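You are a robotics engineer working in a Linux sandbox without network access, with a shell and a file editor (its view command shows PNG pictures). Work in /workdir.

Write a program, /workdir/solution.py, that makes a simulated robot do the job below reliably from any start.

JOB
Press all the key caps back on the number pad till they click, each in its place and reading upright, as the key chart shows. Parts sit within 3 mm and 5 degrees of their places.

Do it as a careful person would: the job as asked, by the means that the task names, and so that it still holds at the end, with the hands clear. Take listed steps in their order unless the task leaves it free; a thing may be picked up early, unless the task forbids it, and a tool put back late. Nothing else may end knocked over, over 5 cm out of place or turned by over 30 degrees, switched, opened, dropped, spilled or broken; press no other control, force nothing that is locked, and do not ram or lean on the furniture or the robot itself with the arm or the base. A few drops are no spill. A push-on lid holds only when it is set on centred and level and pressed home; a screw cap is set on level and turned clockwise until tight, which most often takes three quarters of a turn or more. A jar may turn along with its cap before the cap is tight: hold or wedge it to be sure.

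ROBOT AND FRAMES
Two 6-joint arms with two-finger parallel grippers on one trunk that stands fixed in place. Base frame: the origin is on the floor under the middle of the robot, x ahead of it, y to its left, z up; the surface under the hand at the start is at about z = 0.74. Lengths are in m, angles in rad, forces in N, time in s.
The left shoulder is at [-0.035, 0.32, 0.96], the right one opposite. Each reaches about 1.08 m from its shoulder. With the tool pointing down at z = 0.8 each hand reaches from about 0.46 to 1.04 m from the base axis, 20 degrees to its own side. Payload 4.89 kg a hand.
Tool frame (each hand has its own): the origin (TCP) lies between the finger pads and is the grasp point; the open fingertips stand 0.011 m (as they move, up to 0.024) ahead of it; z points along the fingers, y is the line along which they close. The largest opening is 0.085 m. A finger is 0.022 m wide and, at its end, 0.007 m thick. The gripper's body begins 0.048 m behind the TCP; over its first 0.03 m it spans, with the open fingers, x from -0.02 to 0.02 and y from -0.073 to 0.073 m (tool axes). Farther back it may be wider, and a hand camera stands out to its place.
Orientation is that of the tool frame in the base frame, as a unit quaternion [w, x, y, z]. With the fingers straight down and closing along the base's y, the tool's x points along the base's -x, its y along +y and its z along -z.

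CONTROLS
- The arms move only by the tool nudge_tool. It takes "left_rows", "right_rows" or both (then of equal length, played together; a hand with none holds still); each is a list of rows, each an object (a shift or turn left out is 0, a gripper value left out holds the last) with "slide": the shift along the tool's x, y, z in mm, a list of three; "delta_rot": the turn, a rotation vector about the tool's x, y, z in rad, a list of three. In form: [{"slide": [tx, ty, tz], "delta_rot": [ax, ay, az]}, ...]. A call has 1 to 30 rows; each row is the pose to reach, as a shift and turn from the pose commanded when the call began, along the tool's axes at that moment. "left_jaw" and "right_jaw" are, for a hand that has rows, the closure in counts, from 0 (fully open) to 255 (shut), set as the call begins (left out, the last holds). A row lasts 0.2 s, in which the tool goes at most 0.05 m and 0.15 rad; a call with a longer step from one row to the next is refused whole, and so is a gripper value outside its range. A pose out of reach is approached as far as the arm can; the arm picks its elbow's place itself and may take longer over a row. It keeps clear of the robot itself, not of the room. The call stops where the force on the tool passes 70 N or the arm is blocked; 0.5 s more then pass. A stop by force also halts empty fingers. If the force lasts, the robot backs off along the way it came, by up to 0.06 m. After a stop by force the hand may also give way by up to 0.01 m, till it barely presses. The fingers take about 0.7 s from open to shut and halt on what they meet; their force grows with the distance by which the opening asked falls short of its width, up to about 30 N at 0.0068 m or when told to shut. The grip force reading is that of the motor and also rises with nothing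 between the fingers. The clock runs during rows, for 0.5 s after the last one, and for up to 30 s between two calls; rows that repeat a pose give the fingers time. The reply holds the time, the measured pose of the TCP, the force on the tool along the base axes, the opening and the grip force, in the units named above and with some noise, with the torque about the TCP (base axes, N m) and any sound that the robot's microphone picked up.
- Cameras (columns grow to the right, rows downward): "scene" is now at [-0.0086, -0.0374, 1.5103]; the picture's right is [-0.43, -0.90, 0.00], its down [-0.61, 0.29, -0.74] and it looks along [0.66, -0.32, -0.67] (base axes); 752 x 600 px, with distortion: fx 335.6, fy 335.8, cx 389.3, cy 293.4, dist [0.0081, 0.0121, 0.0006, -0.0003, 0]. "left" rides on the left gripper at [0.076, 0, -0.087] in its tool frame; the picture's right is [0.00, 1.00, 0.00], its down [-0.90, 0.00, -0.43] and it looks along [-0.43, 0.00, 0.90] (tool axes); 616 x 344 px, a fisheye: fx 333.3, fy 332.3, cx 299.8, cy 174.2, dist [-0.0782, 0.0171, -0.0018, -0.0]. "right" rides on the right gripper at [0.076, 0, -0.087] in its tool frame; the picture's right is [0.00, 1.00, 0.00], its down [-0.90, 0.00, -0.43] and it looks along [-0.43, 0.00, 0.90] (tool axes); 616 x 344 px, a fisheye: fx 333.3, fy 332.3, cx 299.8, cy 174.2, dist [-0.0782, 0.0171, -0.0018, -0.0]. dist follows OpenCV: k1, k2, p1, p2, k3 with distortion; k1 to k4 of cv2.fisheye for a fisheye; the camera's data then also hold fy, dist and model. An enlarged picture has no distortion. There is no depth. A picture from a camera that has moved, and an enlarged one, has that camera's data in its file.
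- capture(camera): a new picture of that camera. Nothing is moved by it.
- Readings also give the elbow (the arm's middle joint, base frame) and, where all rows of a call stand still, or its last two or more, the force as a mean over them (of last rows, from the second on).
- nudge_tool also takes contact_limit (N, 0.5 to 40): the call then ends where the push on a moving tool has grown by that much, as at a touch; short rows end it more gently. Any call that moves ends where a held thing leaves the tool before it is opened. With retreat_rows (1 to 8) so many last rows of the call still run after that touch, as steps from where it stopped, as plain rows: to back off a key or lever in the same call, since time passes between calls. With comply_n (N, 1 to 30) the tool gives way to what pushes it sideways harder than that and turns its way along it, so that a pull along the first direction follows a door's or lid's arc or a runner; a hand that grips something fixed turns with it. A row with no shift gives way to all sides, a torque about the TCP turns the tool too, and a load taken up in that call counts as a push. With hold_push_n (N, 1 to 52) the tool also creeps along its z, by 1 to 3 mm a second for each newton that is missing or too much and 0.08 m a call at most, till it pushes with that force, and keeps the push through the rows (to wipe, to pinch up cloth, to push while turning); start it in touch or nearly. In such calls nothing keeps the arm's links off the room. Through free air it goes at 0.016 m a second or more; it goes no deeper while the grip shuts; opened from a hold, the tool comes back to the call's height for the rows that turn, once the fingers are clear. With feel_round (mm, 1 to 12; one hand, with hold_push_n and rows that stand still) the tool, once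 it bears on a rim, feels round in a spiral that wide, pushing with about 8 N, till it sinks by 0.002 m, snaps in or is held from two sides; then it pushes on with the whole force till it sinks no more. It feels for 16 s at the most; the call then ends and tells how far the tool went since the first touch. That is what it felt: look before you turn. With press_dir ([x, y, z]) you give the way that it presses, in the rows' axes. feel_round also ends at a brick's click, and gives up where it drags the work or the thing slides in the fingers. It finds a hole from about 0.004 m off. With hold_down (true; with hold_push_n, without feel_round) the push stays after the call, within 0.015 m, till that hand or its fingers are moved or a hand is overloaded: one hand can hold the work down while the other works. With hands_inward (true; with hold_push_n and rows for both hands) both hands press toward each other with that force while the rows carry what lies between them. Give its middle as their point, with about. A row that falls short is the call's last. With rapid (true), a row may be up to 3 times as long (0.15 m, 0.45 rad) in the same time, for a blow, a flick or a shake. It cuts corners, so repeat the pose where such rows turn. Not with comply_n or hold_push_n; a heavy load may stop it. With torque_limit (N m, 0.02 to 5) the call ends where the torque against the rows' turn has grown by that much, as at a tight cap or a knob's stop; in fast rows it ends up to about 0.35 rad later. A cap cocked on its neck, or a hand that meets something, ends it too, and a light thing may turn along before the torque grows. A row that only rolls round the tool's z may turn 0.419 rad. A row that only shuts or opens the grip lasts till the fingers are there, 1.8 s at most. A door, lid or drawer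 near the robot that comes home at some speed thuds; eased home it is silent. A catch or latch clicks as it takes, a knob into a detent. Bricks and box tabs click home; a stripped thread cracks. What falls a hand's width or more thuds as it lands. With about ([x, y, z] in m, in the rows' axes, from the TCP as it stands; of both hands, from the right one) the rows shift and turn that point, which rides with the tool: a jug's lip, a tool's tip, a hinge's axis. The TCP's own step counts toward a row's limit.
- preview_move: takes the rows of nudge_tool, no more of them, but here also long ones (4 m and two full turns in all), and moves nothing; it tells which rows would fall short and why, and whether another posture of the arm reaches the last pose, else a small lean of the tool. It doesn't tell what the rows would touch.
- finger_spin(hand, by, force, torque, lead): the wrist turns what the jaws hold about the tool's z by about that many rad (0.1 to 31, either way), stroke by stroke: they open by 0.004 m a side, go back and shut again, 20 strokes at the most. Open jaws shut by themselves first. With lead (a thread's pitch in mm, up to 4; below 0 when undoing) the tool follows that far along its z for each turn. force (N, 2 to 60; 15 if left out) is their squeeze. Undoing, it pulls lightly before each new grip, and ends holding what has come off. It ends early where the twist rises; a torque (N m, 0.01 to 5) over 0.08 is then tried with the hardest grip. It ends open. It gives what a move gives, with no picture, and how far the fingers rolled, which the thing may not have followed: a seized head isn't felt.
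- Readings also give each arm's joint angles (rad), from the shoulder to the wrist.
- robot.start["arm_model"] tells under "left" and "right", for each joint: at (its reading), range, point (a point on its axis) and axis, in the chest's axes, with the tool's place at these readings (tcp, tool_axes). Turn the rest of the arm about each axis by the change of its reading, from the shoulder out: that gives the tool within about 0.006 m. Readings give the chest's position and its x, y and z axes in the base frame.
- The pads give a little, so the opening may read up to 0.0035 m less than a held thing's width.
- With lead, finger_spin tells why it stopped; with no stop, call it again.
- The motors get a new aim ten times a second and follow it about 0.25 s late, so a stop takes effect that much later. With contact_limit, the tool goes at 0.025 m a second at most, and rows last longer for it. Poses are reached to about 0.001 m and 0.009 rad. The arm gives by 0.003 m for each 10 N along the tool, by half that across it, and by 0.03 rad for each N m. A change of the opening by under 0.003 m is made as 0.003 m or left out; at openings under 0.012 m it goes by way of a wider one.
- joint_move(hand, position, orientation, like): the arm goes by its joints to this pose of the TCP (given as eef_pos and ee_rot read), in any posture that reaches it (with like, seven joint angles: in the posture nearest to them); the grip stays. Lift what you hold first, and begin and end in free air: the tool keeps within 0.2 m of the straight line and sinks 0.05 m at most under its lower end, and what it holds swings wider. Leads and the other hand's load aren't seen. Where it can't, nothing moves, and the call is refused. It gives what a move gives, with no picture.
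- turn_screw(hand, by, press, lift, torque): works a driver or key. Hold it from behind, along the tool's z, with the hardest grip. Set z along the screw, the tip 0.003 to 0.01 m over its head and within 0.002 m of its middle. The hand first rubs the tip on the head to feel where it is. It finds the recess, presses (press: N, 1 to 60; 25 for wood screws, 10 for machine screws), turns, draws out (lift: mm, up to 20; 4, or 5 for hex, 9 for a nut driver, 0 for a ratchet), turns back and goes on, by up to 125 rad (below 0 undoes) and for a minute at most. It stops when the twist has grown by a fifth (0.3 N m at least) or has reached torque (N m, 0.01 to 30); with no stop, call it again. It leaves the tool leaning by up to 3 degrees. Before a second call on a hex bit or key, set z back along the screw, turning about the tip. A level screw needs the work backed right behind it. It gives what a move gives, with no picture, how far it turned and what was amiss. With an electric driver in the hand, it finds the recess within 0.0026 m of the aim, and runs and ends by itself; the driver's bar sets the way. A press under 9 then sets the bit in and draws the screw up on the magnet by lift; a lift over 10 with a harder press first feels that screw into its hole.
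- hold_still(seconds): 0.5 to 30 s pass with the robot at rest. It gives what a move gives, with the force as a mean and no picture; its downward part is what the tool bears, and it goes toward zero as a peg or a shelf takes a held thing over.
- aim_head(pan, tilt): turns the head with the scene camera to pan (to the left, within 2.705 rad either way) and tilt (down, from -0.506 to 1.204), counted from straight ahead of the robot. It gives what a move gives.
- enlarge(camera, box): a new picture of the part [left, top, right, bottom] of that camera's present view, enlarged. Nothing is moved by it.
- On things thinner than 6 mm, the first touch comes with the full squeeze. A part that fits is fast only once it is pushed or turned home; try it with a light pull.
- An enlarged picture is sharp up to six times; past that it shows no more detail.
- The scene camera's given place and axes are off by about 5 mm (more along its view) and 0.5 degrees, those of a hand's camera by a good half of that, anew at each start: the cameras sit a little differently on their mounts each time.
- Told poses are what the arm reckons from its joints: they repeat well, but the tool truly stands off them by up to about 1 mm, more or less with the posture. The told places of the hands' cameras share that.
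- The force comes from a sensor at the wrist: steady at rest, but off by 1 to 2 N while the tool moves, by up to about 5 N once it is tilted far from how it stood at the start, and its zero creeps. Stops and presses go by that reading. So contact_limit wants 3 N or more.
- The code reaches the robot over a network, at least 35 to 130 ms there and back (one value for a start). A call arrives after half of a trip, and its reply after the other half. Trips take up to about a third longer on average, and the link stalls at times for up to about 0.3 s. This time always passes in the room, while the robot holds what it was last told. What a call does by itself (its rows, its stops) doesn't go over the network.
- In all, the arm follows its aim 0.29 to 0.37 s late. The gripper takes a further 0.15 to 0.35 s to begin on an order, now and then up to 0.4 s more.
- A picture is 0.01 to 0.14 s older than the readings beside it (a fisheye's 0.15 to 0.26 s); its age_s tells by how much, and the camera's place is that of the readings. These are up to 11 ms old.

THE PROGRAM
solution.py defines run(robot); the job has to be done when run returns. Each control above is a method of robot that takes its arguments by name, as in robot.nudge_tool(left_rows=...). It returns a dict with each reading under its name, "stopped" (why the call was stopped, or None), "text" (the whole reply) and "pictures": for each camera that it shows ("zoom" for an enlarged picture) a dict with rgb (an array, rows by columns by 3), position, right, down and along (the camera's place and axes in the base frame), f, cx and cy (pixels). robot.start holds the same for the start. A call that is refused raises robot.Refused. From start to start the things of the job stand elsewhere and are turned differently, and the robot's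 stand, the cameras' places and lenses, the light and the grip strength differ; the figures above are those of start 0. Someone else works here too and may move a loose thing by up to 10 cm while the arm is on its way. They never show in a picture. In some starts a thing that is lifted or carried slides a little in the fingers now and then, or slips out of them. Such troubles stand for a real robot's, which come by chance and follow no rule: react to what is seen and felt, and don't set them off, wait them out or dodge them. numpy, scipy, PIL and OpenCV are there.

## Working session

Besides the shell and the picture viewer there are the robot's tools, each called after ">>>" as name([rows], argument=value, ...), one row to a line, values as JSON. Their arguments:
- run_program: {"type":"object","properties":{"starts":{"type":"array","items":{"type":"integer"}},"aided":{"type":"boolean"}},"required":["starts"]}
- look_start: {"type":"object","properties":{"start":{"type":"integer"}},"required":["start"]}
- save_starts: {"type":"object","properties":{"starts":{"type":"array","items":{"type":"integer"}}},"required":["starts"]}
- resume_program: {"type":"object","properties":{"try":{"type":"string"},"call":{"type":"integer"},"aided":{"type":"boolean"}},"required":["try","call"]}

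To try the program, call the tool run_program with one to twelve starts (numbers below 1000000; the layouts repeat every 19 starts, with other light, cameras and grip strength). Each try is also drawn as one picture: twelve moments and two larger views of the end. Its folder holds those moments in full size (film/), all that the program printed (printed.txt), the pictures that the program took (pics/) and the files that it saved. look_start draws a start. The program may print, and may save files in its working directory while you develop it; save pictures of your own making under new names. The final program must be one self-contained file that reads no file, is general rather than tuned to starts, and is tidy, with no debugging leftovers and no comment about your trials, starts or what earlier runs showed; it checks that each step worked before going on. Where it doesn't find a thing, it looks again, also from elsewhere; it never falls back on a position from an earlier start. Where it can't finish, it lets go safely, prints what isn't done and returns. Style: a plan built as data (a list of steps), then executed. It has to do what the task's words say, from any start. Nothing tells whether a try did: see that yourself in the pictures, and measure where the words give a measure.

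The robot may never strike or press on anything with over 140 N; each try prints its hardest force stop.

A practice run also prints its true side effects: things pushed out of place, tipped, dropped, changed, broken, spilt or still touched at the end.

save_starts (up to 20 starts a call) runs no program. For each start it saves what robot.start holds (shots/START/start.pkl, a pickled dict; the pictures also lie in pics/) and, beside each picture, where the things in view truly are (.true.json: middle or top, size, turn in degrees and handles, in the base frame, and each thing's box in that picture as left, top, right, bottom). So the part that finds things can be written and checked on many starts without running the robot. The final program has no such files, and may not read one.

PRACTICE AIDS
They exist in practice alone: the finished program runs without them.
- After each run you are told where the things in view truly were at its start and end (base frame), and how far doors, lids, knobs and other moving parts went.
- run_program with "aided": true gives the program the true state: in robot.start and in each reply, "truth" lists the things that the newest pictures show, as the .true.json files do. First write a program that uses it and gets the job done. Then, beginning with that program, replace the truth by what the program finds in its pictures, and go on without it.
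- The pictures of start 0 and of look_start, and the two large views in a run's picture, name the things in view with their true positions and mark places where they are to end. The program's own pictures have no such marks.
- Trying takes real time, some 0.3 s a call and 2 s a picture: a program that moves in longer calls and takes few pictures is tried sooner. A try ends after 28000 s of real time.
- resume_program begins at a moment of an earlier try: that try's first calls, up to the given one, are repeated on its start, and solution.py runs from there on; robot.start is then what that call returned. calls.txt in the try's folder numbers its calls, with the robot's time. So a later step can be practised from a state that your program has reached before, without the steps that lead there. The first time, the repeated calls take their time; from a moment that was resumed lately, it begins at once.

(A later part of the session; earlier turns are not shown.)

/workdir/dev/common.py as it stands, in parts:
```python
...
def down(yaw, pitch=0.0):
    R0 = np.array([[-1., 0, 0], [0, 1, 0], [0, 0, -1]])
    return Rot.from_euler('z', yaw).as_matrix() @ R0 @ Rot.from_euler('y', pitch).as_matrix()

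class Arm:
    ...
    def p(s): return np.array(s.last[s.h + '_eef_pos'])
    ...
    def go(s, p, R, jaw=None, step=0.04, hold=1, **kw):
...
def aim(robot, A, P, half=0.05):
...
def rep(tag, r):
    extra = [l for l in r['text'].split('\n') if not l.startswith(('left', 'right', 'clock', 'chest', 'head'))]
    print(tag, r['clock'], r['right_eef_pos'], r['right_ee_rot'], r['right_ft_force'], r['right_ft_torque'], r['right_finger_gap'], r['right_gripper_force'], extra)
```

>>> run_program(starts=[0], aided=true)

```text
start 0: the program ran to its end; ended at 60 s after 47 calls; force stops 0; side effects: none; picture: runs/005_start0/film.png
truly, at the start (base frame, m): num lock key cap middle [0.556, -0.338, 0.746], turned -63.0 degrees; slash key cap middle [0.879, -0.495, 0.746], turned 97.0 degrees; star key cap middle [0.653, -0.357, 0.746], turned 89.0 degrees; minus key cap middle [0.861, -0.625, 0.746], turned 57.0 degrees; seven key cap middle [0.672, -0.583, 0.746], turned -103.0 degrees; eight key cap middle [0.701, -0.524, 0.746], turned -4.0 degrees; nine key cap middle [0.643, -0.204, 0.746], turned -15.0 degrees; plus key cap middle [0.83, -0.533, 0.746], turned -36.0 degrees; four key cap middle [0.742, -0.525, 0.746], turned 69.0 degrees; five key cap middle [0.756, -0.646, 0.746], turned -46.0 degrees; six key cap middle [0.715, -0.569, 0.746], turned 161.0 degrees; one key cap middle [0.615, -0.371, 0.746], turned -175.0 degrees; two key cap middle [0.791, -0.339, 0.746], turned 150.0 degrees; three key cap middle [0.717, -0.268, 0.746], turned 120.0 degrees; enter key cap middle [0.873, -0.355, 0.746], turned -28.0 degrees; zero key cap middle [0.719, -0.352, 0.746], turned 156.0 degrees
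truly, at the end (base frame, m): num lock key cap middle [0.556, -0.338, 0.746], turned -63.0 degrees; star key cap middle [0.653, -0.357, 0.746], turned 89.0 degrees; minus key cap middle [0.861, -0.625, 0.746], turned 57.0 degrees; seven key cap middle [0.777, -0.411, 0.767], turned -90.0 degrees; eight key cap middle [0.701, -0.524, 0.746], turned -4.0 degrees; nine key cap middle [0.643, -0.204, 0.746], turned -15.0 degrees; plus key cap middle [0.83, -0.533, 0.746], turned -36.0 degrees; four key cap middle [0.742, -0.525, 0.746], turned 69.0 degrees; five key cap middle [0.756, -0.646, 0.746], turned -46.0 degrees; six key cap middle [0.715, -0.569, 0.746], turned 161.0 degrees; one key cap middle [0.615, -0.371, 0.746], turned -175.0 degrees; two key cap middle [0.791, -0.339, 0.746], turned 150.0 degrees; three key cap middle [0.717, -0.268, 0.746], turned 120.0 degrees; enter key cap middle [0.873, -0.355, 0.746], turned -28.0 degrees; zero key cap middle [0.719, -0.352, 0.746], turned 156.0 degrees; dot key cap middle [0.585, -0.411, 0.746], turned 59.0 degrees
 29.9 []
dn9 23.5 [0.7767, -0.4116, 0.7935] [-0.003, -0.003, 1.0, 0.001] [-1.9, 0.2, 8.9] [0.0, 0.07, 0.01] 0.0156 29.4 []
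dn10 24.6 [0.7765, -0.4111, 0.7926] [-0.004, -0.003, 1.0, 0.0] [-3.1, -1.4, 9.8] [-0.03, 0.12, 0.04] 0.0156 29.8 ['heard: snap']
dn11 25.7 [0.7764, -0.4112, 0.7926] [-0.003, -0.003, 1.0, 0.001] [-3.1, 0.2, 11.7] [0.03, 0.05, 0.05] 0.0156 30.6 []
dn12 26.8 [0.7764, -0.4111, 0.7926] [-0.002, -0.003, 1.0, 0.002] [-3.5, 0.1, 13.5] [0.05, 0.08, 0.04] 0.0156 29.7 []
dn13 27.9 [0.7764, -0.4111, 0.7926] [-0.003, -0.003, 1.0, 0.001] [-4.0, 0.1, 15.5] [0.04, 0.12, 0.04] 0.0156 29.6 []
dn14 29.0 [0.7765, -0.4112, 0.7926] [-0.004, -0.003, 1.0, 0.001] [-3.8, 0.3, 17.1] [0.02, 0.24, 0.02] 0.0156 29.8 []
dn15 30.1 [0.7766, -0.4111, 0.7925] [-0.004, -0.003, 1.0, -0.001] [-6.1, -1.4, 19.6] [-0.04, 0.23, 0.0] 0.0156 29.1 []
dn16 31.3 [0.7766, -0.4112, 0.7925] [-0.002, -0.003, 1.0, 0.0] [-6.0, 0.4, 21.5] [0.0, 0.15, 0.02] 0.0156 29.9 []
dn17 32.4 [0.7767, -0.4112, 0.7924] [-0.002, -0.003, 1.0, 0.0] [-6.4, 0.6, 23.8] [0.01, 0.18, -0.01] 0.0156 29.9 []
dn18 33.5 [0.7767, -0.4111, 0.7923] [-0.002, -0.002, 1.0, 0.001] [-6.6, 0.3, 25.6] [0.02, 0.24, -0.03] 0.0156 29.6 []
open 34.7 [0.7768, -0.4109, 0.786] [-0.003, -0.002, 1.0, 0.002] [-1.0, 1.6, -0.5] [0.01, -0.05, 0.0] 0.0211 0.1 []
up 36.0 [0.7773, -0.4112, 0.8103] [0.002, -0.002, 1.0, 0.0] [-0.2, -0.2, -0.1] [0.02, -0.03, -0.01] 0.0215 0.1 []
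[{'name': 'seven key cap', 'centre': [0.777, -0.411, 0.767], 'size': [0.018, 0.018, 0.012], 'yaw': -90.0, 'tilt': 0, 'foot_top_z': [0.761, 0.773]}]
shut 37.8 [0.7773, -0.4112, 0.8102] [0.002, 0.003, 1.0, 0.0] [0.0, 0.2, 0.0] [-0.03, -0.01, 0.0] 0.0 21.8 []
cap 42.7 [0.7774, -0.4111, 0.7964] [0.002, -0.002, 1.0, 0.0] [0.0, -0.2, 1.1] [0.02, 0.0, 0.01] 0.0 20.0 ["stopped in row 10 (right hand): the force on the tool changed by as much as was asked; the commanded pose now lies on the row's line, as far along as the tool got"]
stem 50.1 [0.7399, -0.4492, 0.7904] [-0.001, -0.002, 1.0, -0.001] [0.0, -0.1, 1.0] [0.01, -0.04, 0.01] 0.0 19.9 ["stopped in row 17 (right hand): the force on the tool changed by as much as was asked; the commanded pose now lies on the row's line, as far along as the tool got"]
plate 58.5 [0.7032, -0.4395, 0.7846] [-0.003, -0.002, 1.0, 0.0] [-0.1, 0.0, 0.6] [0.0, -0.01, 0.01] 0.0 21.1 ["stopped in row 22 (right hand): the force on the tool changed by as much as was asked; the commanded pose now lies on the row's line, as far along as the tool got"]
```

```bash
cd /workdir; head -16 runs/005_start0/printed.txt; cat > dev/mont.py <<'EOF'
import sys, cv2, numpy as np, pickle
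def mont(ims, cols, path, size=None):
    if size: ims=[cv2.resize(i,(size,int(size*i.shape[0]/i.shape[1])),interpolation=cv2.INTER_AREA) for i in ims]
    H=max(i.shape[0] for i in ims); W=max(i.shape[1] for i in ims)
    rows=(len(ims)+cols-1)//cols
    out=np.zeros((rows*H,cols*W,3),np.uint8)
    for k,i in enumerate(ims):
        if i.ndim==2: i=np.dstack([i]*3)
        out[k//cols*H:k//cols*H+i.shape[0],k%cols*W:k%cols*W+i.shape[1]]=i
    cv2.imwrite(path,out)
if __name__=='__main__':
    S=pickle.load(open(sys.argv[1]+'/shots.pkl','rb'))
    sel=list(map(int,sys.argv[4:])) or range(len(S))
    mont([list(S[i]['pictures'].values())[0]['rgb'][:,:,::-1] for i in sel],int(sys.argv[2]),'/tmp/a.png',int(sys.argv[3]))
EOF
python3 dev/mont.py runs/005_start0 3 500
```

```text
low 5.6 [0.6718, -0.5828, 0.7718] [-0.001, 0.114, 0.993, -0.002] [0.2, -0.2, 0.0] [0.02, 0.03, 0.02] 0.0269 0.0 []
shut 7.4 [0.6717, -0.5828, 0.772] [0.0, 0.11, 0.994, 0.003] [0.0, -0.1, 0.2] [0.01, -0.01, 0.01] 0.0156 29.6 []
up 8.6 [0.6727, -0.5837, 0.8091] [-0.001, 0.114, 0.993, -0.002] [-0.1, -0.1, -0.4] [0.02, -0.01, 0.0] 0.0156 29.8 []
over 10.8 [0.7777, -0.4104, 0.8112] [0.002, 0.002, 1.0, -0.001] [0.0, -0.4, -0.1] [0.06, -0.01, -0.01] 0.0156 29.7 []
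over 12.2 [0.7771, -0.4113, 0.7996] [-0.003, -0.003, 1.0, 0.001] [0.4, 0.0, 0.3] [-0.02, 0.06, 0.02] 0.0156 29.8 []
dn0 13.4 [0.7772, -0.4112, 0.7987] [-0.003, -0.003, 1.0, 0.001] [0.1, 0.0, 0.1] [0.0, 0.01, 0.01] 0.0156 29.7 []
dn1 14.5 [0.7771, -0.4114, 0.7977] [-0.003, -0.003, 1.0, 0.001] [0.3, 0.0, 0.1] [0.0, 0.03, 0.01] 0.0156 29.7 []
dn2 15.6 [0.7772, -0.4113, 0.7968] [-0.003, -0.003, 1.0, 0.001] [0.3, 0.2, 0.2] [-0.02, 0.03, 0.01] 0.0156 30.2 []
dn3 16.7 [0.7769, -0.4113, 0.7956] [-0.004, -0.003, 1.0, 0.001] [-0.7, -0.3, 0.5] [-0.01, 0.07, 0.0] 0.0156 29.9 []
dn4 17.9 [0.7767, -0.4113, 0.7951] [-0.003, -0.003, 1.0, 0.001] [-0.7, 0.3, 1.5] [-0.04, 0.09, 0.01] 0.0156 30.1 []
dn5 19.0 [0.7767, -0.4116, 0.794] [-0.003, -0.003, 1.0, 0.001] [-0.3, 0.2, 0.2] [-0.02, 0.05, 0.02] 0.0156 30.1 []
dn6 20.1 [0.7767, -0.4116, 0.7938] [-0.003, -0.003, 1.0, 0.001] [-0.1, -0.1, 2.4] [0.01, 0.04, 0.02] 0.0156 30.4 []
dn7 21.2 [0.7767, -0.4116, 0.7937] [-0.003, -0.003, 1.0, 0.001] [-0.3, 0.1, 5.1] [0.0, 0.09, 0.03] 0.0156 29.5 []
dn8 22.3 [0.7767, -0.4116, 0.7936] [-0.003, -0.003, 1.0, 0.001] [-1.3, -0.1, 7.1] [0.01, 0.05, 0.02] 0.0156 29.9 []
dn9 23.5 [0.7767, -0.4116, 0.7935] [-0.003, -0.003, 1.0, 0.001] [-1.9, 0.2, 8.9] [0.0, 0.07, 0.01] 0.0156 29.4 []
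dn10 24.6 [0.7765, -0.4111, 0.7926] [-0.004, -0.003, 1.0, 0.0] [-3.1, -1.4, 9.8] [-0.03, 0.12, 0.04] 0.0156 29.8 ['heard: snap']
```

View /tmp/a.png

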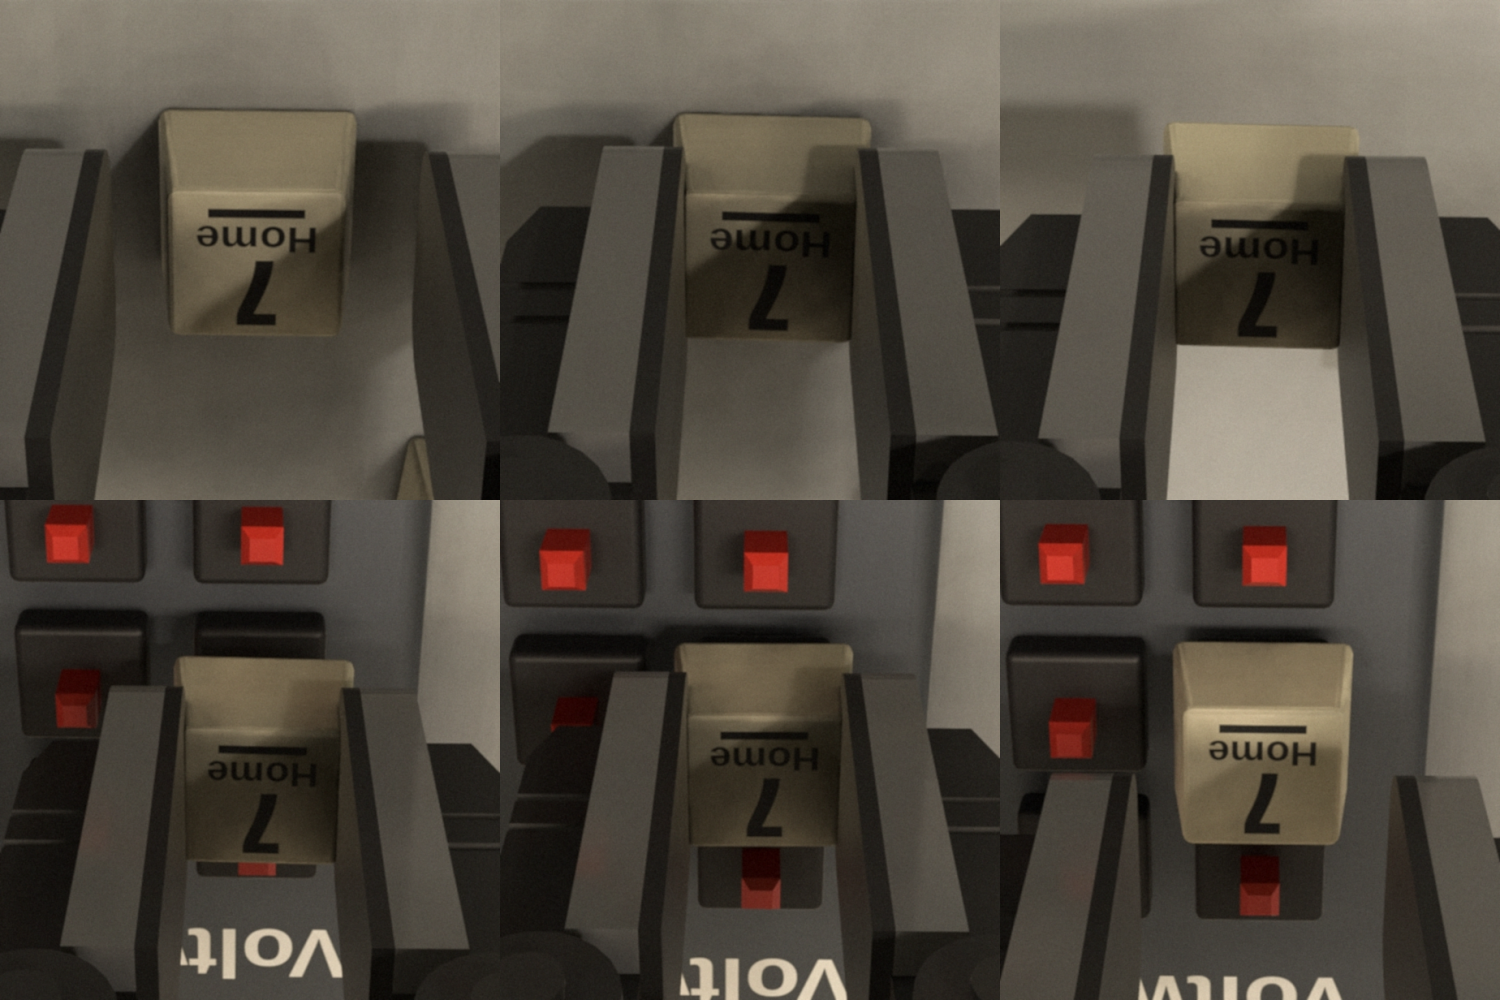

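```bash
cd /workdir
cat dev/common.py > solution.py; cat >> solution.py <<'EOF'

def fine(A, p, R, n=4, tol=0.00015):
    for i in range(n):
        A.go(p, R, hold=0)
        e = np.array(p) - A.p
        if np.linalg.norm(e) < tol: break
    return i + 1, np.round(e * 1000, 2)

def run(robot):
    A = Arm(robot, 'right')
    shots = []
    pad = np.array([0.75835, -0.43959]); pit = 0.01912
    C = np.array([0.672, -0.583]); yaw = np.radians(-13)
    A.go([*C, 0.90], down(yaw), jaw=175)
    A.go([*C, 0.79], down(yaw), hold=2)
    print(fine(A, [*C, 0.7727], down(yaw)))
    rep('shut', A.go([*C, 0.7727], down(yaw), jaw=255, hold=4))
    shots.append(aim(robot, A, [*C, 0.748], 0.022))
    rep('up', A.go([*C, 0.81], down(yaw)))
    T = pad + [pit, 1.5 * pit]
    rep('over', A.go([*T, 0.81], down(0)))
    for off in [(0, 0), (.5, 0), (-.5, 0), (0, .5), (0, -.5), (1, 0), (-1, 0), (0, 1), (0, -1), (1.5, 0), (-1.5, 0), (0, 1.5), (0, -1.5), (2.2, 0), (-2.2, 0), (0, 2.2), (0, -2.2), (3, 0), (0, 4)]:
        Q = T + np.array(off) / 1000
        A.go([*Q, 0.804], down(0))
        print('off', off, fine(A, [*Q, 0.801], down(0)))
        log = []
        for i in range(12):
            r = robot.nudge_tool(right_rows=[dict(slide=[0, 0, 0.8])]); A.last = r
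            log.append('(%.1f %.1f %.1f| %.1f %.1f %.1f)' % (*((A.p - [*T, 0.7937]) * 1000), *r['right_ft_force']))
            if r['right_ft_force'][2] > 4: break
        print(' '.join(log))
        shots.append(aim(robot, A, [*T, 0.77], 0.025))
        A.last = robot.nudge_tool(right_rows=[dict(slide=[0, 0, -12])])
    pickle.dump(shots, open('shots.pkl', 'wb'))
EOF
```

```text
(no output)
```

>>> run_program(starts=[0], aided=true)

```text
start 0: the program ran to its end; ended at 254 s after 284 calls; force stops 0; side effects: numpad seven is still touched; picture: runs/006_start0/film.png
truly, at the start (base frame, m): num lock key cap middle [0.556, -0.338, 0.746], turned -63.0 degrees; slash key cap middle [0.879, -0.495, 0.746], turned 97.0 degrees; star key cap middle [0.653, -0.357, 0.746], turned 89.0 degrees; minus key cap middle [0.861, -0.625, 0.746], turned 57.0 degrees; seven key cap middle [0.672, -0.583, 0.746], turned -103.0 degrees; eight key cap middle [0.701, -0.524, 0.746], turned -4.0 degrees; nine key cap middle [0.643, -0.204, 0.746], turned -15.0 degrees; plus key cap middle [0.83, -0.533, 0.746], turned -36.0 degrees; four key cap middle [0.742, -0.525, 0.746], turned 69.0 degrees; five key cap middle [0.756, -0.646, 0.746], turned -46.0 degrees; six key cap middle [0.715, -0.569, 0.746], turned 161.0 degrees; one key cap middle [0.615, -0.371, 0.746], turned -175.0 degrees; two key cap middle [0.791, -0.339, 0.746], turned 150.0 degrees; three key cap middle [0.717, -0.268, 0.746], turned 120.0 degrees; enter key cap middle [0.873, -0.355, 0.746], turned -28.0 degrees; zero key cap middle [0.719, -0.352, 0.746], turned 156.0 degrees
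truly, at the end (base frame, m): num lock key cap middle [0.556, -0.338, 0.746], turned -63.0 degrees; star key cap middle [0.653, -0.357, 0.746], turned 89.0 degrees; minus key cap middle [0.861, -0.625, 0.746], turned 57.0 degrees; seven key cap middle [0.777, -0.407, 0.782], turned -90.0 degrees; eight key cap middle [0.701, -0.524, 0.746], turned -4.0 degrees; nine key cap middle [0.643, -0.204, 0.746], turned -15.0 degrees; plus key cap middle [0.83, -0.533, 0.746], turned -36.0 degrees; four key cap middle [0.742, -0.525, 0.746], turned 69.0 degrees; five key cap middle [0.756, -0.646, 0.746], turned -46.0 degrees; six key cap middle [0.715, -0.569, 0.746], turned 161.0 degrees; one key cap middle [0.615, -0.371, 0.746], turned -175.0 degrees; two key cap middle [0.791, -0.339, 0.746], turned 150.0 degrees; three key cap middle [0.717, -0.268, 0.746], turned 120.0 degrees; enter key cap middle [0.873, -0.355, 0.746], turned -28.0 degrees; zero key cap middle [0.719, -0.352, 0.746], turned 156.0 degrees; dot key cap middle [0.585, -0.411, 0.746], turned 59.0 degrees
(0, -1) (4, array([-0.33,  0.29,  0.5 ]))
(0.4 -1.3 6.9| 0.0 -0.2 0.3) (0.3 -1.4 5.5| 0.2 0.0 0.2) (0.4 -1.0 4.4| 0.1 -0.1 0.1) (0.3 -1.0 4.2| -0.2 0.8 1.3) (0.3 -0.7 3.9| -0.3 1.0 2.1) (0.1 -0.5 2.9| -1.4 1.2 1.3) (0.2 -0.5 2.9| -2.6 1.7 2.8) (0.2 -0.5 2.9| -2.9 3.5 5.4)
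off (1.5, 0) (4, array([-0.13, -0.41,  0.4 ]))
(1.6 0.3 6.9| -0.4 -0.1 0.2) (1.4 -0.7 5.8| -0.2 -0.1 0.1) (1.4 -0.6 4.9| -0.3 0.0 0.5) (1.4 -0.6 4.9| -0.2 -0.1 0.4) (1.1 -0.5 4.2| -0.1 -0.2 0.8) (0.9 0.0 3.6| -1.0 -0.2 2.2) (0.9 -0.2 3.0| -3.6 0.5 3.4) (0.9 -0.2 3.0| -4.3 0.7 5.2)
off (-1.5, 0) (4, array([-0.63, -0.61,  0.4 ]))
(-0.9 0.5 6.9| 0.1 -0.2 0.7) (-1.2 0.5 6.0| 0.0 -0.1 0.5) (-1.1 0.6 4.8| 0.2 0.1 0.3) (-1.0 0.6 3.7| -0.1 -0.1 0.6) (-1.0 0.6 3.7| 0.3 -0.1 0.6) (-0.6 0.4 3.2| 1.1 -0.6 1.1) (-0.7 0.4 3.2| 2.4 -1.4 2.3) (-0.6 0.4 1.6| 1.5 -0.2 2.4) (-0.7 0.4 1.6| 2.7 -1.2 2.6) (-0.8 0.4 1.5| 2.3 -1.1 4.6)
off (0, 1.5) (4, array([0.17, 0.29, 0.  ]))
(0.1 1.3 6.4| -0.1 0.0 0.3) (-0.1 1.0 5.4| -0.1 0.2 0.3) (-0.1 1.0 5.5| 0.2 0.1 0.1) (0.0 1.3 4.4| 0.0 0.2 0.4) (-0.2 1.3 4.1| -0.8 -0.3 1.9) (-0.4 1.8 3.9| -2.2 -0.7 3.3) (-0.8 1.2 2.9| -2.0 -1.4 3.6) (-0.7 1.2 2.9| -5.3 -1.4 6.2)
off (0, -1.5) (4, array([0.37, 0.69, 0.  ]))
(-0.2 -2.3 6.3| -0.1 -0.2 0.9) (-0.2 -2.3 6.3| -0.1 -0.1 3.1) (-0.2 -2.3 6.3| -0.9 -0.1 4.8)
off (2.2, 0) (4, array([ 0.47,  0.59, -0.6 ]))
(1.8 -0.7 6.4| -0.2 0.1 0.2) (1.8 -0.7 6.2| 0.0 0.2 2.2) (1.8 -0.7 6.2| -0.2 0.1 3.0) (1.8 -0.7 6.2| -0.4 0.4 5.4)
off (-2.2, 0) (4, array([-0.33, -0.01,  0.3 ]))
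(-1.8 0.2 5.9| 0.2 0.0 0.1) (-1.6 0.1 4.9| 0.1 -0.2 0.1) (-1.7 0.2 4.1| 0.1 -0.1 0.4) (-1.7 0.3 3.4| 0.9 1.1 0.1) (-1.6 0.3 2.8| 0.4 0.4 1.2) (-1.6 0.3 2.8| 0.5 0.1 1.1) (-1.5 0.5 1.8| 0.6 0.2 0.7) (-1.5 0.5 1.6| 0.2 0.3 2.8) (-1.6 0.4 1.5| 0.5 1.9 4.7)
off (0, 2.2) (4, array([-0.83, -0.21,  0.2 ]))
(0.6 2.5 6.1| 0.1 0.1 0.3) (0.5 2.4 5.4| -0.3 -0.1 1.0) (0.3 2.4 5.1| -0.9 0.0 2.1) (0.2 2.3 4.9| -0.8 -0.4 2.7) (0.0 2.0 4.7| -1.4 -0.9 4.7)
off (0, -2.2) (4, array([-0.83, -0.31, -0.1 ]))
(0.5 -1.7 6.5| -0.2 -0.1 0.1) (0.6 -1.7 6.5| -0.1 0.0 0.1) (0.8 -1.7 5.6| -0.1 0.5 0.7) (0.8 -1.6 5.3| -0.4 0.9 2.2) (0.6 -1.6 5.2| 0.0 2.5 4.6)
off (3, 0) (1, array([ 0.07, -0.01,  0.  ]))
(3.0 0.0 6.5| 0.2 0.1 0.7) (3.1 -0.1 6.4| 0.0 0.0 2.9) (3.1 -0.1 6.4| 0.1 -0.2 3.5) (3.1 0.0 6.4| -0.5 0.2 5.5)
off (0, 4) (4, array([-0.13, -0.31,  0.3 ]))
(0.1 4.3 7.0| -0.2 0.0 0.4) (-0.4 3.1 6.0| 0.3 -0.2 0.6) (-0.1 3.2 6.1| -0.9 -2.5 2.6) (-0.4 3.0 5.8| 0.9 -2.3 3.6) (0.0 2.9 5.5| -0.1 -3.7 4.3)
```

```bash
cd /workdir; cat runs/006_start0/printed.txt
```

```text
(4, array([ 0.2, -0.4,  0. ]))
shut 9.7 [0.6726, -0.5831, 0.7727] [-0.001, 0.114, 0.993, -0.001] [-0.3, -0.1, 0.4] [0.01, -0.04, -0.01] 0.0152 29.2 []
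up 10.9 [0.6718, -0.5826, 0.8097] [-0.001, 0.114, 0.993, -0.001] [0.1, -0.1, -0.1] [0.02, 0.01, -0.01] 0.0152 30.0 []
over 13.0 [0.7765, -0.4108, 0.8101] [0.001, 0.001, 1.0, 0.002] [-0.3, -0.4, 0.2] [0.07, -0.06, -0.01] 0.0152 29.9 []
off (0, 0) (4, array([-0.03,  0.39, -0.1 ]))
(-0.5 1.2 6.4| 0.0 0.1 0.1) (0.5 0.7 5.3| 0.2 0.0 0.2) (0.4 0.6 4.5| 0.4 0.1 -0.2) (0.3 0.6 4.4| 0.3 -0.1 0.1) (0.1 0.6 3.8| -1.3 -0.3 3.5) (-0.1 0.5 3.6| -0.5 -0.8 2.8) (-0.6 -0.2 2.9| -1.8 -1.7 3.5) (-0.6 -0.2 2.8| -1.9 -2.5 5.3)
off (0.5, 0) (4, array([ 0.77,  0.29, -0.2 ]))
(-0.2 -0.4 6.5| 0.0 0.1 0.1) (-0.2 -0.4 6.0| -0.3 0.5 0.0) (-0.3 -0.3 5.6| -0.1 0.0 0.0) (-0.3 -0.5 4.4| -0.2 0.2 0.5) (-0.6 -0.4 3.5| -0.7 0.0 0.1) (-0.4 -0.5 2.9| -0.7 -0.2 0.7) (-0.2 -0.5 2.9| -4.3 -0.8 2.9) (-0.2 -0.4 2.9| -4.4 -0.7 3.3) (-0.5 -0.1 1.6| -2.6 0.6 3.3) (-0.4 -0.2 1.6| -3.9 0.8 5.4)
off (-0.5, 0) (4, array([-0.33,  0.49,  0.  ]))
(-0.3 -0.5 7.2| -0.1 0.1 0.2) (-1.3 -0.1 6.1| -0.3 0.1 0.1) (-1.2 -0.1 5.4| -0.1 -0.2 0.2) (-1.3 -0.2 4.0| -0.2 0.3 0.2) (-1.0 -0.2 3.5| 0.6 -0.4 0.2) (-0.8 -0.3 3.4| 0.9 -0.9 0.4) (-0.5 -0.4 2.7| 0.1 -1.3 2.4) (-0.7 -0.4 1.7| 0.2 -1.5 0.2) (-0.6 -0.4 1.5| 0.5 -0.6 2.1) (-0.6 -0.4 1.4| -0.3 -0.4 4.6)
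off (0, 0.5) (4, array([-0.33,  0.59, -0.6 ]))
(0.4 -0.3 6.8| -0.4 -0.2 0.2) (0.3 -0.2 5.8| -0.1 0.1 0.2) (0.3 -0.3 5.8| 0.1 -0.1 0.2) (0.4 -0.1 4.9| 0.0 0.2 0.1) (0.4 -0.2 3.6| 0.2 0.0 0.2) (0.1 -0.4 2.9| -1.4 0.0 1.0) (0.1 -0.1 2.9| -2.3 -1.2 2.5) (-0.1 -0.2 2.8| -0.8 -0.3 2.3) (-0.3 -0.1 1.4| -0.2 -0.1 2.6) (-0.3 -0.1 1.3| -0.7 -0.1 4.8)
off (0, -0.5) (4, array([ 0.17, -0.51, -0.3 ]))
(-0.2 0.3 6.6| -0.3 -0.2 -0.1) (-0.3 0.4 5.5| -0.1 0.0 0.3) (-0.3 0.4 5.5| -0.1 0.2 0.4) (-0.3 0.4 4.4| -0.1 -0.2 0.3) (-0.5 0.1 3.3| -0.3 -0.1 0.3) (-0.4 0.2 2.6| -0.3 -0.3 1.4) (-0.4 0.0 1.9| 0.0 -0.6 0.0) (-0.4 0.0 1.7| -0.4 -0.3 2.4) (-0.4 0.0 1.7| -0.3 -0.2 2.7) (-0.4 0.0 1.6| -0.8 -0.3 4.8)
off (1, 0) (4, array([ 0.67,  0.49, -0.4 ]))
(0.1 -0.5 6.5| -0.2 -0.1 0.2) (0.1 -0.4 5.3| -0.2 0.1 0.5) (0.2 -0.4 5.3| -0.1 0.1 0.3) (0.2 -0.4 4.4| 0.0 0.2 0.5) (-0.1 -0.3 3.3| -0.6 0.1 0.2) (-0.2 -0.2 2.8| -0.9 0.0 1.3) (-0.1 0.0 2.0| -0.8 -1.0 -0.2) (0.1 0.1 1.5| -3.3 0.0 2.3) (0.0 0.1 1.5| -1.1 -0.6 2.5) (0.0 0.1 1.4| -1.6 -0.6 4.7)
off (-1, 0) (4, array([0.47, 0.59, 0.4 ]))
(-1.5 -0.5 6.7| 0.0 -0.1 0.3) (-1.6 -0.3 5.4| 0.1 0.1 0.1) (-1.4 -0.4 4.6| -0.4 0.0 0.3) (-1.0 -0.4 3.7| 1.0 0.0 0.2) (-0.9 -0.4 3.6| 0.7 -0.1 0.5) (-0.8 -0.4 2.7| 0.9 -0.2 1.2) (-0.7 -0.3 1.7| 0.9 -0.1 0.5) (-0.7 -0.3 1.5| 0.2 -0.1 2.8) (-0.7 -0.3 1.4| -0.2 -0.2 5.0)
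off (0, 1) (4, array([ 0.07, -0.11, -0.2 ]))
(0.1 1.0 7.1| 0.0 0.0 0.5) (0.2 1.1 6.0| 0.2 0.0 0.3) (0.1 1.1 4.9| -0.1 0.0 0.4) (0.0 0.9 4.1| 0.1 0.2 0.2) (-0.1 0.9 3.9| -0.3 -0.1 0.2) (0.1 0.6 3.1| -1.3 -1.6 0.4) (0.1 0.4 2.9| -0.8 -1.2 2.5) (-0.2 0.2 1.6| -1.6 -0.5 6.0)
off (0, -1) (4, array([-0.33,  0.29,  0.5 ]))
(0.4 -1.3 6.9| 0.0 -0.2 0.3) (0.3 -1.4 5.5| 0.2 0.0 0.2) (0.4 -1.0 4.4| 0.1 -0.1 0.1) (0.3 -1.0 4.2| -0.2 0.8 1.3) (0.3 -0.7 3.9| -0.3 1.0 2.1) (0.1 -0.5 2.9| -1.4 1.2 1.3) (0.2 -0.5 2.9| -2.6 1.7 2.8) (0.2 -0.5 2.9| -2.9 3.5 5.4)
off (1.5, 0) (4, array([-0.13, -0.41,  0.4 ]))
(1.6 0.3 6.9| -0.4 -0.1 0.2) (1.4 -0.7 5.8| -0.2 -0.1 0.1) (1.4 -0.6 4.9| -0.3 0.0 0.5) (1.4 -0.6 4.9| -0.2 -0.1 0.4) (1.1 -0.5 4.2| -0.1 -0.2 0.8) (0.9 0.0 3.6| -1.0 -0.2 2.2) (0.9 -0.2 3.0| -3.6 0.5 3.4) (0.9 -0.2 3.0| -4.3 0.7 5.2)
off (-1.5, 0) (4, array([-0.63, -0.61,  0.4 ]))
(-0.9 0.5 6.9| 0.1 -0.2 0.7) (-1.2 0.5 6.0| 0.0 -0.1 0.5) (-1.1 0.6 4.8| 0.2 0.1 0.3) (-1.0 0.6 3.7| -0.1 -0.1 0.6) (-1.0 0.6 3.7| 0.3 -0.1 0.6) (-0.6 0.4 3.2| 1.1 -0.6 1.1) (-0.7 0.4 3.2| 2.4 -1.4 2.3) (-0.6 0.4 1.6| 1.5 -0.2 2.4) (-0.7 0.4 1.6| 2.7 -1.2 2.6) (-0.8 0.4 1.5| 2.3 -1.1 4.6)
off (0, 1.5) (4, array([0.17, 0.29, 0.  ]))
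(0.1 1.3 6.4| -0.1 0.0 0.3) (-0.1 1.0 5.4| -0.1 0.2 0.3) (-0.1 1.0 5.5| 0.2 0.1 0.1) (0.0 1.3 4.4| 0.0 0.2 0.4) (-0.2 1.3 4.1| -0.8 -0.3 1.9) (-0.4 1.8 3.9| -2.2 -0.7 3.3) (-0.8 1.2 2.9| -2.0 -1.4 3.6) (-0.7 1.2 2.9| -5.3 -1.4 6.2)
off (0, -1.5) (4, array([0.37, 0.69, 0.  ]))
(-0.2 -2.3 6.3| -0.1 -0.2 0.9) (-0.2 -2.3 6.3| -0.1 -0.1 3.1) (-0.2 -2.3 6.3| -0.9 -0.1 4.8)
off (2.2, 0) (4, array([ 0.47,  0.59, -0.6 ]))
(1.8 -0.7 6.4| -0.2 0.1 0.2) (1.8 -0.7 6.2| 0.0 0.2 2.2) (1.8 -0.7 6.2| -0.2 0.1 3.0) (1.8 -0.7 6.2| -0.4 0.4 5.4)
off (-2.2, 0) (4, array([-0.33, -0.01,  0.3 ]))
(-1.8 0.2 5.9| 0.2 0.0 0.1) (-1.6 0.1 4.9| 0.1 -0.2 0.1) (-1.7 0.2 4.1| 0.1 -0.1 0.4) (-1.7 0.3 3.4| 0.9 1.1 0.1) (-1.6 0.3 2.8| 0.4 0.4 1.2) (-1.6 0.3 2.8| 0.5 0.1 1.1) (-1.5 0.5 1.8| 0.6 0.2 0.7) (-1.5 0.5 1.6| 0.2 0.3 2.8) (-1.6 0.4 1.5| 0.5 1.9 4.7)
off (0, 2.2) (4, array([-0.83, -0.21,  0.2 ]))
(0.6 2.5 6.1| 0.1 0.1 0.3) (0.5 2.4 5.4| -0.3 -0.1 1.0) (0.3 2.4 5.1| -0.9 0.0 2.1) (0.2 2.3 4.9| -0.8 -0.4 2.7) (0.0 2.0 4.7| -1.4 -0.9 4.7)
off (0, -2.2) (4, array([-0.83, -0.31, -0.1 ]))
(0.5 -1.7 6.5| -0.2 -0.1 0.1) (0.6 -1.7 6.5| -0.1 0.0 0.1) (0.8 -1.7 5.6| -0.1 0.5 0.7) (0.8 -1.6 5.3| -0.4 0.9 2.2) (0.6 -1.6 5.2| 0.0 2.5 4.6)
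off (3, 0) (1, array([ 0.07, -0.01,  0.  ]))
(3.0 0.0 6.5| 0.2 0.1 0.7) (3.1 -0.1 6.4| 0.0 0.0 2.9) (3.1 -0.1 6.4| 0.1 -0.2 3.5) (3.1 0.0 6.4| -0.5 0.2 5.5)
off (0, 4) (4, array([-0.13, -0.31,  0.3 ]))
(0.1 4.3 7.0| -0.2 0.0 0.4) (-0.4 3.1 6.0| 0.3 -0.2 0.6) (-0.1 3.2 6.1| -0.9 -2.5 2.6) (-0.4 3.0 5.8| 0.9 -2.3 3.6) (0.0 2.9 5.5| -0.1 -3.7 4.3)
```

```bash
cd /workdir
cat dev/common.py > solution.py; cat >> solution.py <<'EOF'

CELLS = {'num lock': (0, 0), 'slash': (1, 0), 'star': (2, 0), 'minus': (3, 0), 'seven': (0, 1), 'eight': (1, 1), 'nine': (2, 1), 'plus': (3, 1.5),
         'four': (0, 2), 'five': (1, 2), 'six': (2, 2), 'one': (0, 3), 'two': (1, 3), 'three': (2, 3), 'enter': (3, 3.5), 'zero': (.5, 4), 'dot': (2, 4)}
def wrap(a): return (a + np.pi) % (2 * np.pi) - np.pi

def run(robot):
    A = Arm(robot, 'right')
    shots = []
    log = open('log.txt', 'w')
    pad = np.array([0.75835, -0.43959]); pit = 0.01912
    T0 = {t['name'][:-8]: t for t in robot.start['truth']}
    T0['dot'] = dict(centre=[0.585, -0.411, 0.746], yaw=59)
    rng = np.random.default_rng(0)
    def tru(r, name):
        for t in r['truth']:
            if t['name'][:-8] == name: return (np.round((np.array(t['centre']) - [*T, 0.767]) * 1000, 1).tolist(), t['yaw'], t['tilt'])
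    A.go([0.6, -0.5, 0.90], down(0))
    for name, (c, r_) in CELLS.items():
        C = np.array(T0[name]['centre'][:2]); head = np.radians(T0[name]['yaw'] + 90)
        opts = [(wrap(head + k * np.pi / 2), wrap(k * np.pi / 2)) for k in (-1, 0, 1, 2)]
        if name == 'zero': opts = [opts[0], opts[2]]
        if name in ('plus', 'enter'): opts = [opts[1], opts[3]]
        g, pl = min(opts, key=lambda o: max(abs(o[0]), abs(o[1])))
        if pl < -3: pl = np.pi
        T = pad + [(2 - r_) * pit, (1.5 - c) * pit]
        A.go([*A.p[:2], 0.82], down(0), jaw=165)
        A.go([*C, 0.80], down(g), hold=2)
        shots.append(aim(robot, A, [*C, 0.748], 0.03))
        A.go([*C, 0.7727], down(g), hold=1)
        e1 = np.round((A.p - [*C, 0.7727]) * 1000, 1)
        r = A.last = robot.nudge_tool(right_rows=[dict(slide=[0, 0, 0])] * 4, right_jaw=255)
        gap = r['right_finger_gap']
        shots.append(aim(robot, A, [*C, 0.748], 0.025))
        A.go([*C, 0.815], down(g))
        A.go([*(C + T) / 2, 0.815], down((g + pl) / 2), hold=0)
        A.go([*T, 0.815], down(pl))
        shots.append(aim(robot, A, [*T, 0.78], 0.035))
        a = rng.uniform(0, 6.28); off = np.array([np.cos(a), np.sin(a)]) * 0.001
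        A.go([*(T + off), 0.802], down(pl))
        e2 = np.round((A.p - [*T, 0.802]) * 1000, 1)
        r = A.go([*(T + off), 0.797], down(pl), step=0.002)
        e3 = np.round((A.p - [*T, 0.797]) * 1000, 1); f3 = r['right_ft_force']
        A.last = robot.nudge_tool(right_rows=[dict(slide=[0, 0, 0])] * 3, right_jaw=185)
        A.go([*T, 0.812], down(pl))
        shots.append(aim(robot, A, [*T, 0.77], 0.03)); t1 = tru(shots[-1], name)
        A.go([*T, 0.805], down(pl), jaw=255, hold=4)
        r = A.go([*T, 0.7887], down(pl), step=0.002)
        z = A.p[2]; f = r['right_ft_force']; snap = 'snap' in r['text']
        A.last = robot.nudge_tool(right_rows=[dict(slide=[0, 0, -25])])
        shots.append(aim(robot, A, [*T, 0.77], 0.03)); t2 = tru(shots[-1], name)
        print(name, np.round(np.degrees([g, pl])), e1, gap, '|', e2, e3, f3, '|', t1, '|', z, f, snap, t2, file=log, flush=True)
    A.go([0.76, -0.44, 0.86], down(0))
    shots.append(aim(robot, A, [*pad, 0.77], 0.06))
    pickle.dump(shots, open('shots.pkl', 'wb'))
EOF
```

```text
(no output)
```

>>> run_program(starts=[0], aided=true)

```text
start 0: the program ran to its end; ended at 446 s after 326 calls; force stops 0; side effects: none; picture: runs/007_start0/film.png
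truly, at the start (base frame, m): num lock key cap middle [0.556, -0.338, 0.746], turned -63.0 degrees; slash key cap middle [0.879, -0.495, 0.746], turned 97.0 degrees; star key cap middle [0.653, -0.357, 0.746], turned 89.0 degrees; minus key cap middle [0.861, -0.625, 0.746], turned 57.0 degrees; seven key cap middle [0.672, -0.583, 0.746], turned -103.0 degrees; eight key cap middle [0.701, -0.524, 0.746], turned -4.0 degrees; nine key cap middle [0.643, -0.204, 0.746], turned -15.0 degrees; plus key cap middle [0.83, -0.533, 0.746], turned -36.0 degrees; four key cap middle [0.742, -0.525, 0.746], turned 69.0 degrees; five key cap middle [0.756, -0.646, 0.746], turned -46.0 degrees; six key cap middle [0.715, -0.569, 0.746], turned 161.0 degrees; one key cap middle [0.615, -0.371, 0.746], turned -175.0 degrees; two key cap middle [0.791, -0.339, 0.746], turned 150.0 degrees; three key cap middle [0.717, -0.268, 0.746], turned 120.0 degrees; enter key cap middle [0.873, -0.355, 0.746], turned -28.0 degrees; zero key cap middle [0.719, -0.352, 0.746], turned 156.0 degrees
truly, at the end (base frame, m): num lock key cap middle [0.797, -0.411, 0.767], turned -90.0 degrees; slash key cap middle [0.797, -0.43, 0.767], turned -90.0 degrees; star key cap middle [0.797, -0.449, 0.767], turned -90.0 degrees; minus key cap middle [0.797, -0.468, 0.767], turned -89.0 degrees; seven key cap middle [0.778, -0.411, 0.767], turned -89.0 degrees; eight key cap middle [0.778, -0.43, 0.767], turned -90.0 degrees; nine key cap middle [0.778, -0.449, 0.767], turned -90.0 degrees; plus key cap middle [0.834, -0.535, 0.746], turned -35.0 degrees; four key cap middle [0.759, -0.411, 0.767], turned -90.0 degrees; five key cap middle [0.759, -0.43, 0.767], turned -90.0 degrees; six key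 cap middle [0.759, -0.449, 0.767], turned -87.0 degrees; one key cap middle [0.74, -0.411, 0.767], turned -89.0 degrees; two key cap middle [0.74, -0.43, 0.767], turned -90.0 degrees; three key cap middle [0.74, -0.449, 0.767], turned -90.0 degrees; enter key cap middle [0.873, -0.355, 0.746], turned -28.0 degrees; zero key cap middle [0.721, -0.42, 0.767], turned -89.0 degrees
```

```bash
cd /workdir; cat runs/007_start0/log.txt
```

```text
num lock [27.  0.] [-0.2 -0.2  0. ] 0.0152 | [-0.8 -0.9  0.1] [-0.4 -1.  -0.5] [0.1, 0.3, 0.4] | ([-0.6, -0.1, 1.0], -90.0, 0) | 0.7962 [-1.1, -0.4, 15.6] True ([-0.6, -0.1, 0.0], -90.0, 0)
slash [-83.  90.] [-0.1  0.   0.3] 0.0152 | [-1.   0.4  0.4] [-0.2  0.8  0.8] [-1.2, -2.7, 3.3] | ([-0.6, 0.0, 1.0], -89.0, 0) | 0.7962 [-4.0, 0.2, 16.0] True ([-0.6, 0.0, 0.0], -89.0, 0)
star [ 89. -90.] [ 0.  -0.2  0.3] 0.0152 | [1.4 0.6 0. ] [0.7 0.  1.1] [-1.6, 0.0, 3.1] | ([-0.6, 0.1, 1.0], -89.0, 0) | 0.7966 [-4.4, 0.4, 16.2] True ([-0.6, 0.1, 0.0], -89.0, 0)
minus [ 57. -90.] [-0.4 -0.2 -0.1] 0.0152 | [1.3 0.3 0.5] [0.5 0.2 0.8] [-2.0, -0.3, 3.5] | ([-0.6, 0.3, 1.0], -88.0, 0) | 0.7962 [-3.5, 0.8, 16.1] True ([-0.6, 0.3, 0.0], -88.0, 0)
seven [-13.   0.] [-0.1 -0.4 -0.1] 0.0152 | [ 0.7 -0.8 -0.1] [ 0.3 -0.7  0.1] [-1.3, 0.5, 0.6] | ([-0.5, -0.1, 1.0], -89.0, 0) | 0.7962 [-4.5, 1.0, 17.3] True ([-0.5, -0.1, 0.0], -89.0, 0)
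eight [86.  0.] [-0.8  0.  -0.5] 0.0156 | [ 1.1 -0.5  0.1] [ 1.2 -0.7  0. ] [-0.1, 0.0, 0.3] | ([-0.5, 0.0, 1.0], -90.0, 0) | 0.7963 [-4.4, 1.0, 16.9] True ([-0.5, 0.0, 0.0], -90.0, 0)
nine [75.  0.] [-0.1  0.2  1. ] 0.0148 | [-1.1 -0.1  0.1] [-0.2 -0.6  0.6] [-0.3, 0.0, 0.7] | ([-0.5, 0.1, 1.0], -90.0, 0) | 0.7963 [-6.8, 1.3, 18.2] True ([-0.5, 0.1, 0.0], -90.0, 0)
plus [54.  0.] [ 0.5 -0.1  0.3] 0.0152 | [-0.5 -0.7 -0.3] [ 0.7 -1.2  0.2] [-0.3, -0.3, 0.3] | ([66.1, -66.7, -21.0], -35.0, 0) | 0.7905 [-1.1, 0.2, 4.9] False ([66.1, -66.7, -21.0], -35.0, 0)
four [ 69. -90.] [0.2 0.  0.5] 0.0152 | [-0.2 -0.3  0.6] [-0.9 -0.3  0.4] [0.0, -1.2, 2.3] | ([0.7, -0.1, 1.0], -90.0, 0) | 0.7965 [-3.6, 0.4, 15.1] True ([0.7, -0.1, 0.0], -90.0, 0)
five [44.  0.] [-0.6  0.6 -0.1] 0.0152 | [ 1.4 -1.   0.1] [0.4 0.1 0.2] [0.1, 0.3, 0.6] | ([-0.3, 0.0, 1.0], -90.0, 0) | 0.7964 [-4.0, 0.7, 17.6] True ([0.7, 0.0, 0.0], -90.0, 0)
six [-19.  90.] [ 0.5 -0.1  0.4] 0.0152 | [ 1.  -1.  -0.4] [ 0.8 -0.4  1. ] [-0.2, 1.5, 1.1] | ([0.7, 0.1, 1.0], -87.0, 0) | 0.7963 [-2.5, 0.3, 17.6] True ([0.7, 0.1, 0.0], -87.0, 0)
one [-85.   0.] [ 0.3  0.3 -0.7] 0.0156 | [ 0.8 -0.1 -0.2] [0.9 0.1 0.6] [0.0, 0.2, 0.3] | ([0.8, -0.1, 1.0], -89.0, 0) | 0.7963 [-4.3, -0.3, 17.9] True ([0.8, -0.1, 0.0], -89.0, 0)
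two [-30.  90.] [0.  0.1 0. ] 0.0152 | [ 0.5 -0.8 -0.2] [ 0.7 -0.5  0. ] [0.0, 0.4, 0.7] | ([0.8, 0.0, 1.0], -90.0, 0) | 0.7962 [-4.2, 0.4, 17.1] True ([0.8, 0.0, 0.0], -90.0, 0)
three [-60.  90.] [ 0.4 -0.9  0.6] 0.0152 | [0.9 0.4 0.7] [ 1.2  0.1 -0.2] [-2.4, 1.2, 1.5] | ([0.8, 0.1, 1.0], -90.0, 0) | 0.7963 [-5.3, -1.7, 17.6] True ([0.8, 0.1, 0.0], -90.0, 0)
enter [62.  0.] [ 0.8 -0.2  0.3] 0.0152 | [-0.8 -0.8 -0.4] [ 0.4 -1.4  0.1] [0.3, 0.4, 0.2] | ([143.3, 113.3, -21.0], -28.0, 0) | 0.7903 [-1.1, 0.5, 3.2] False ([143.3, 113.3, -21.0], -28.0, 0)
zero [-24.  90.] [0.1 0.2 0.2] 0.0152 | [0.4 1.7 0.8] [1.1 0.2 0.2] [0.0, 0.2, 0.5] | ([0.9, 0.5, 1.0], -89.0, 0) | 0.7964 [-5.1, 0.3, 17.2] True ([0.9, 0.5, 0.0], -89.0, 0)
dot [ 59. -90.] [ 0.  -0.1 -1.1] 0.0 | [ 0.5 -0.1 -0.5] [ 1.1 -1.9  0.5] [0.3, 0.4, 0.3] | None | 0.7902 [-1.2, 0.3, 4.7] False None
```

```bash
cd /workdir; python3 dev/mont.py runs/007_start0 4 380 35 36 37 38 70 71 72 73 80 81 52 85
```

```text
(no output)
```

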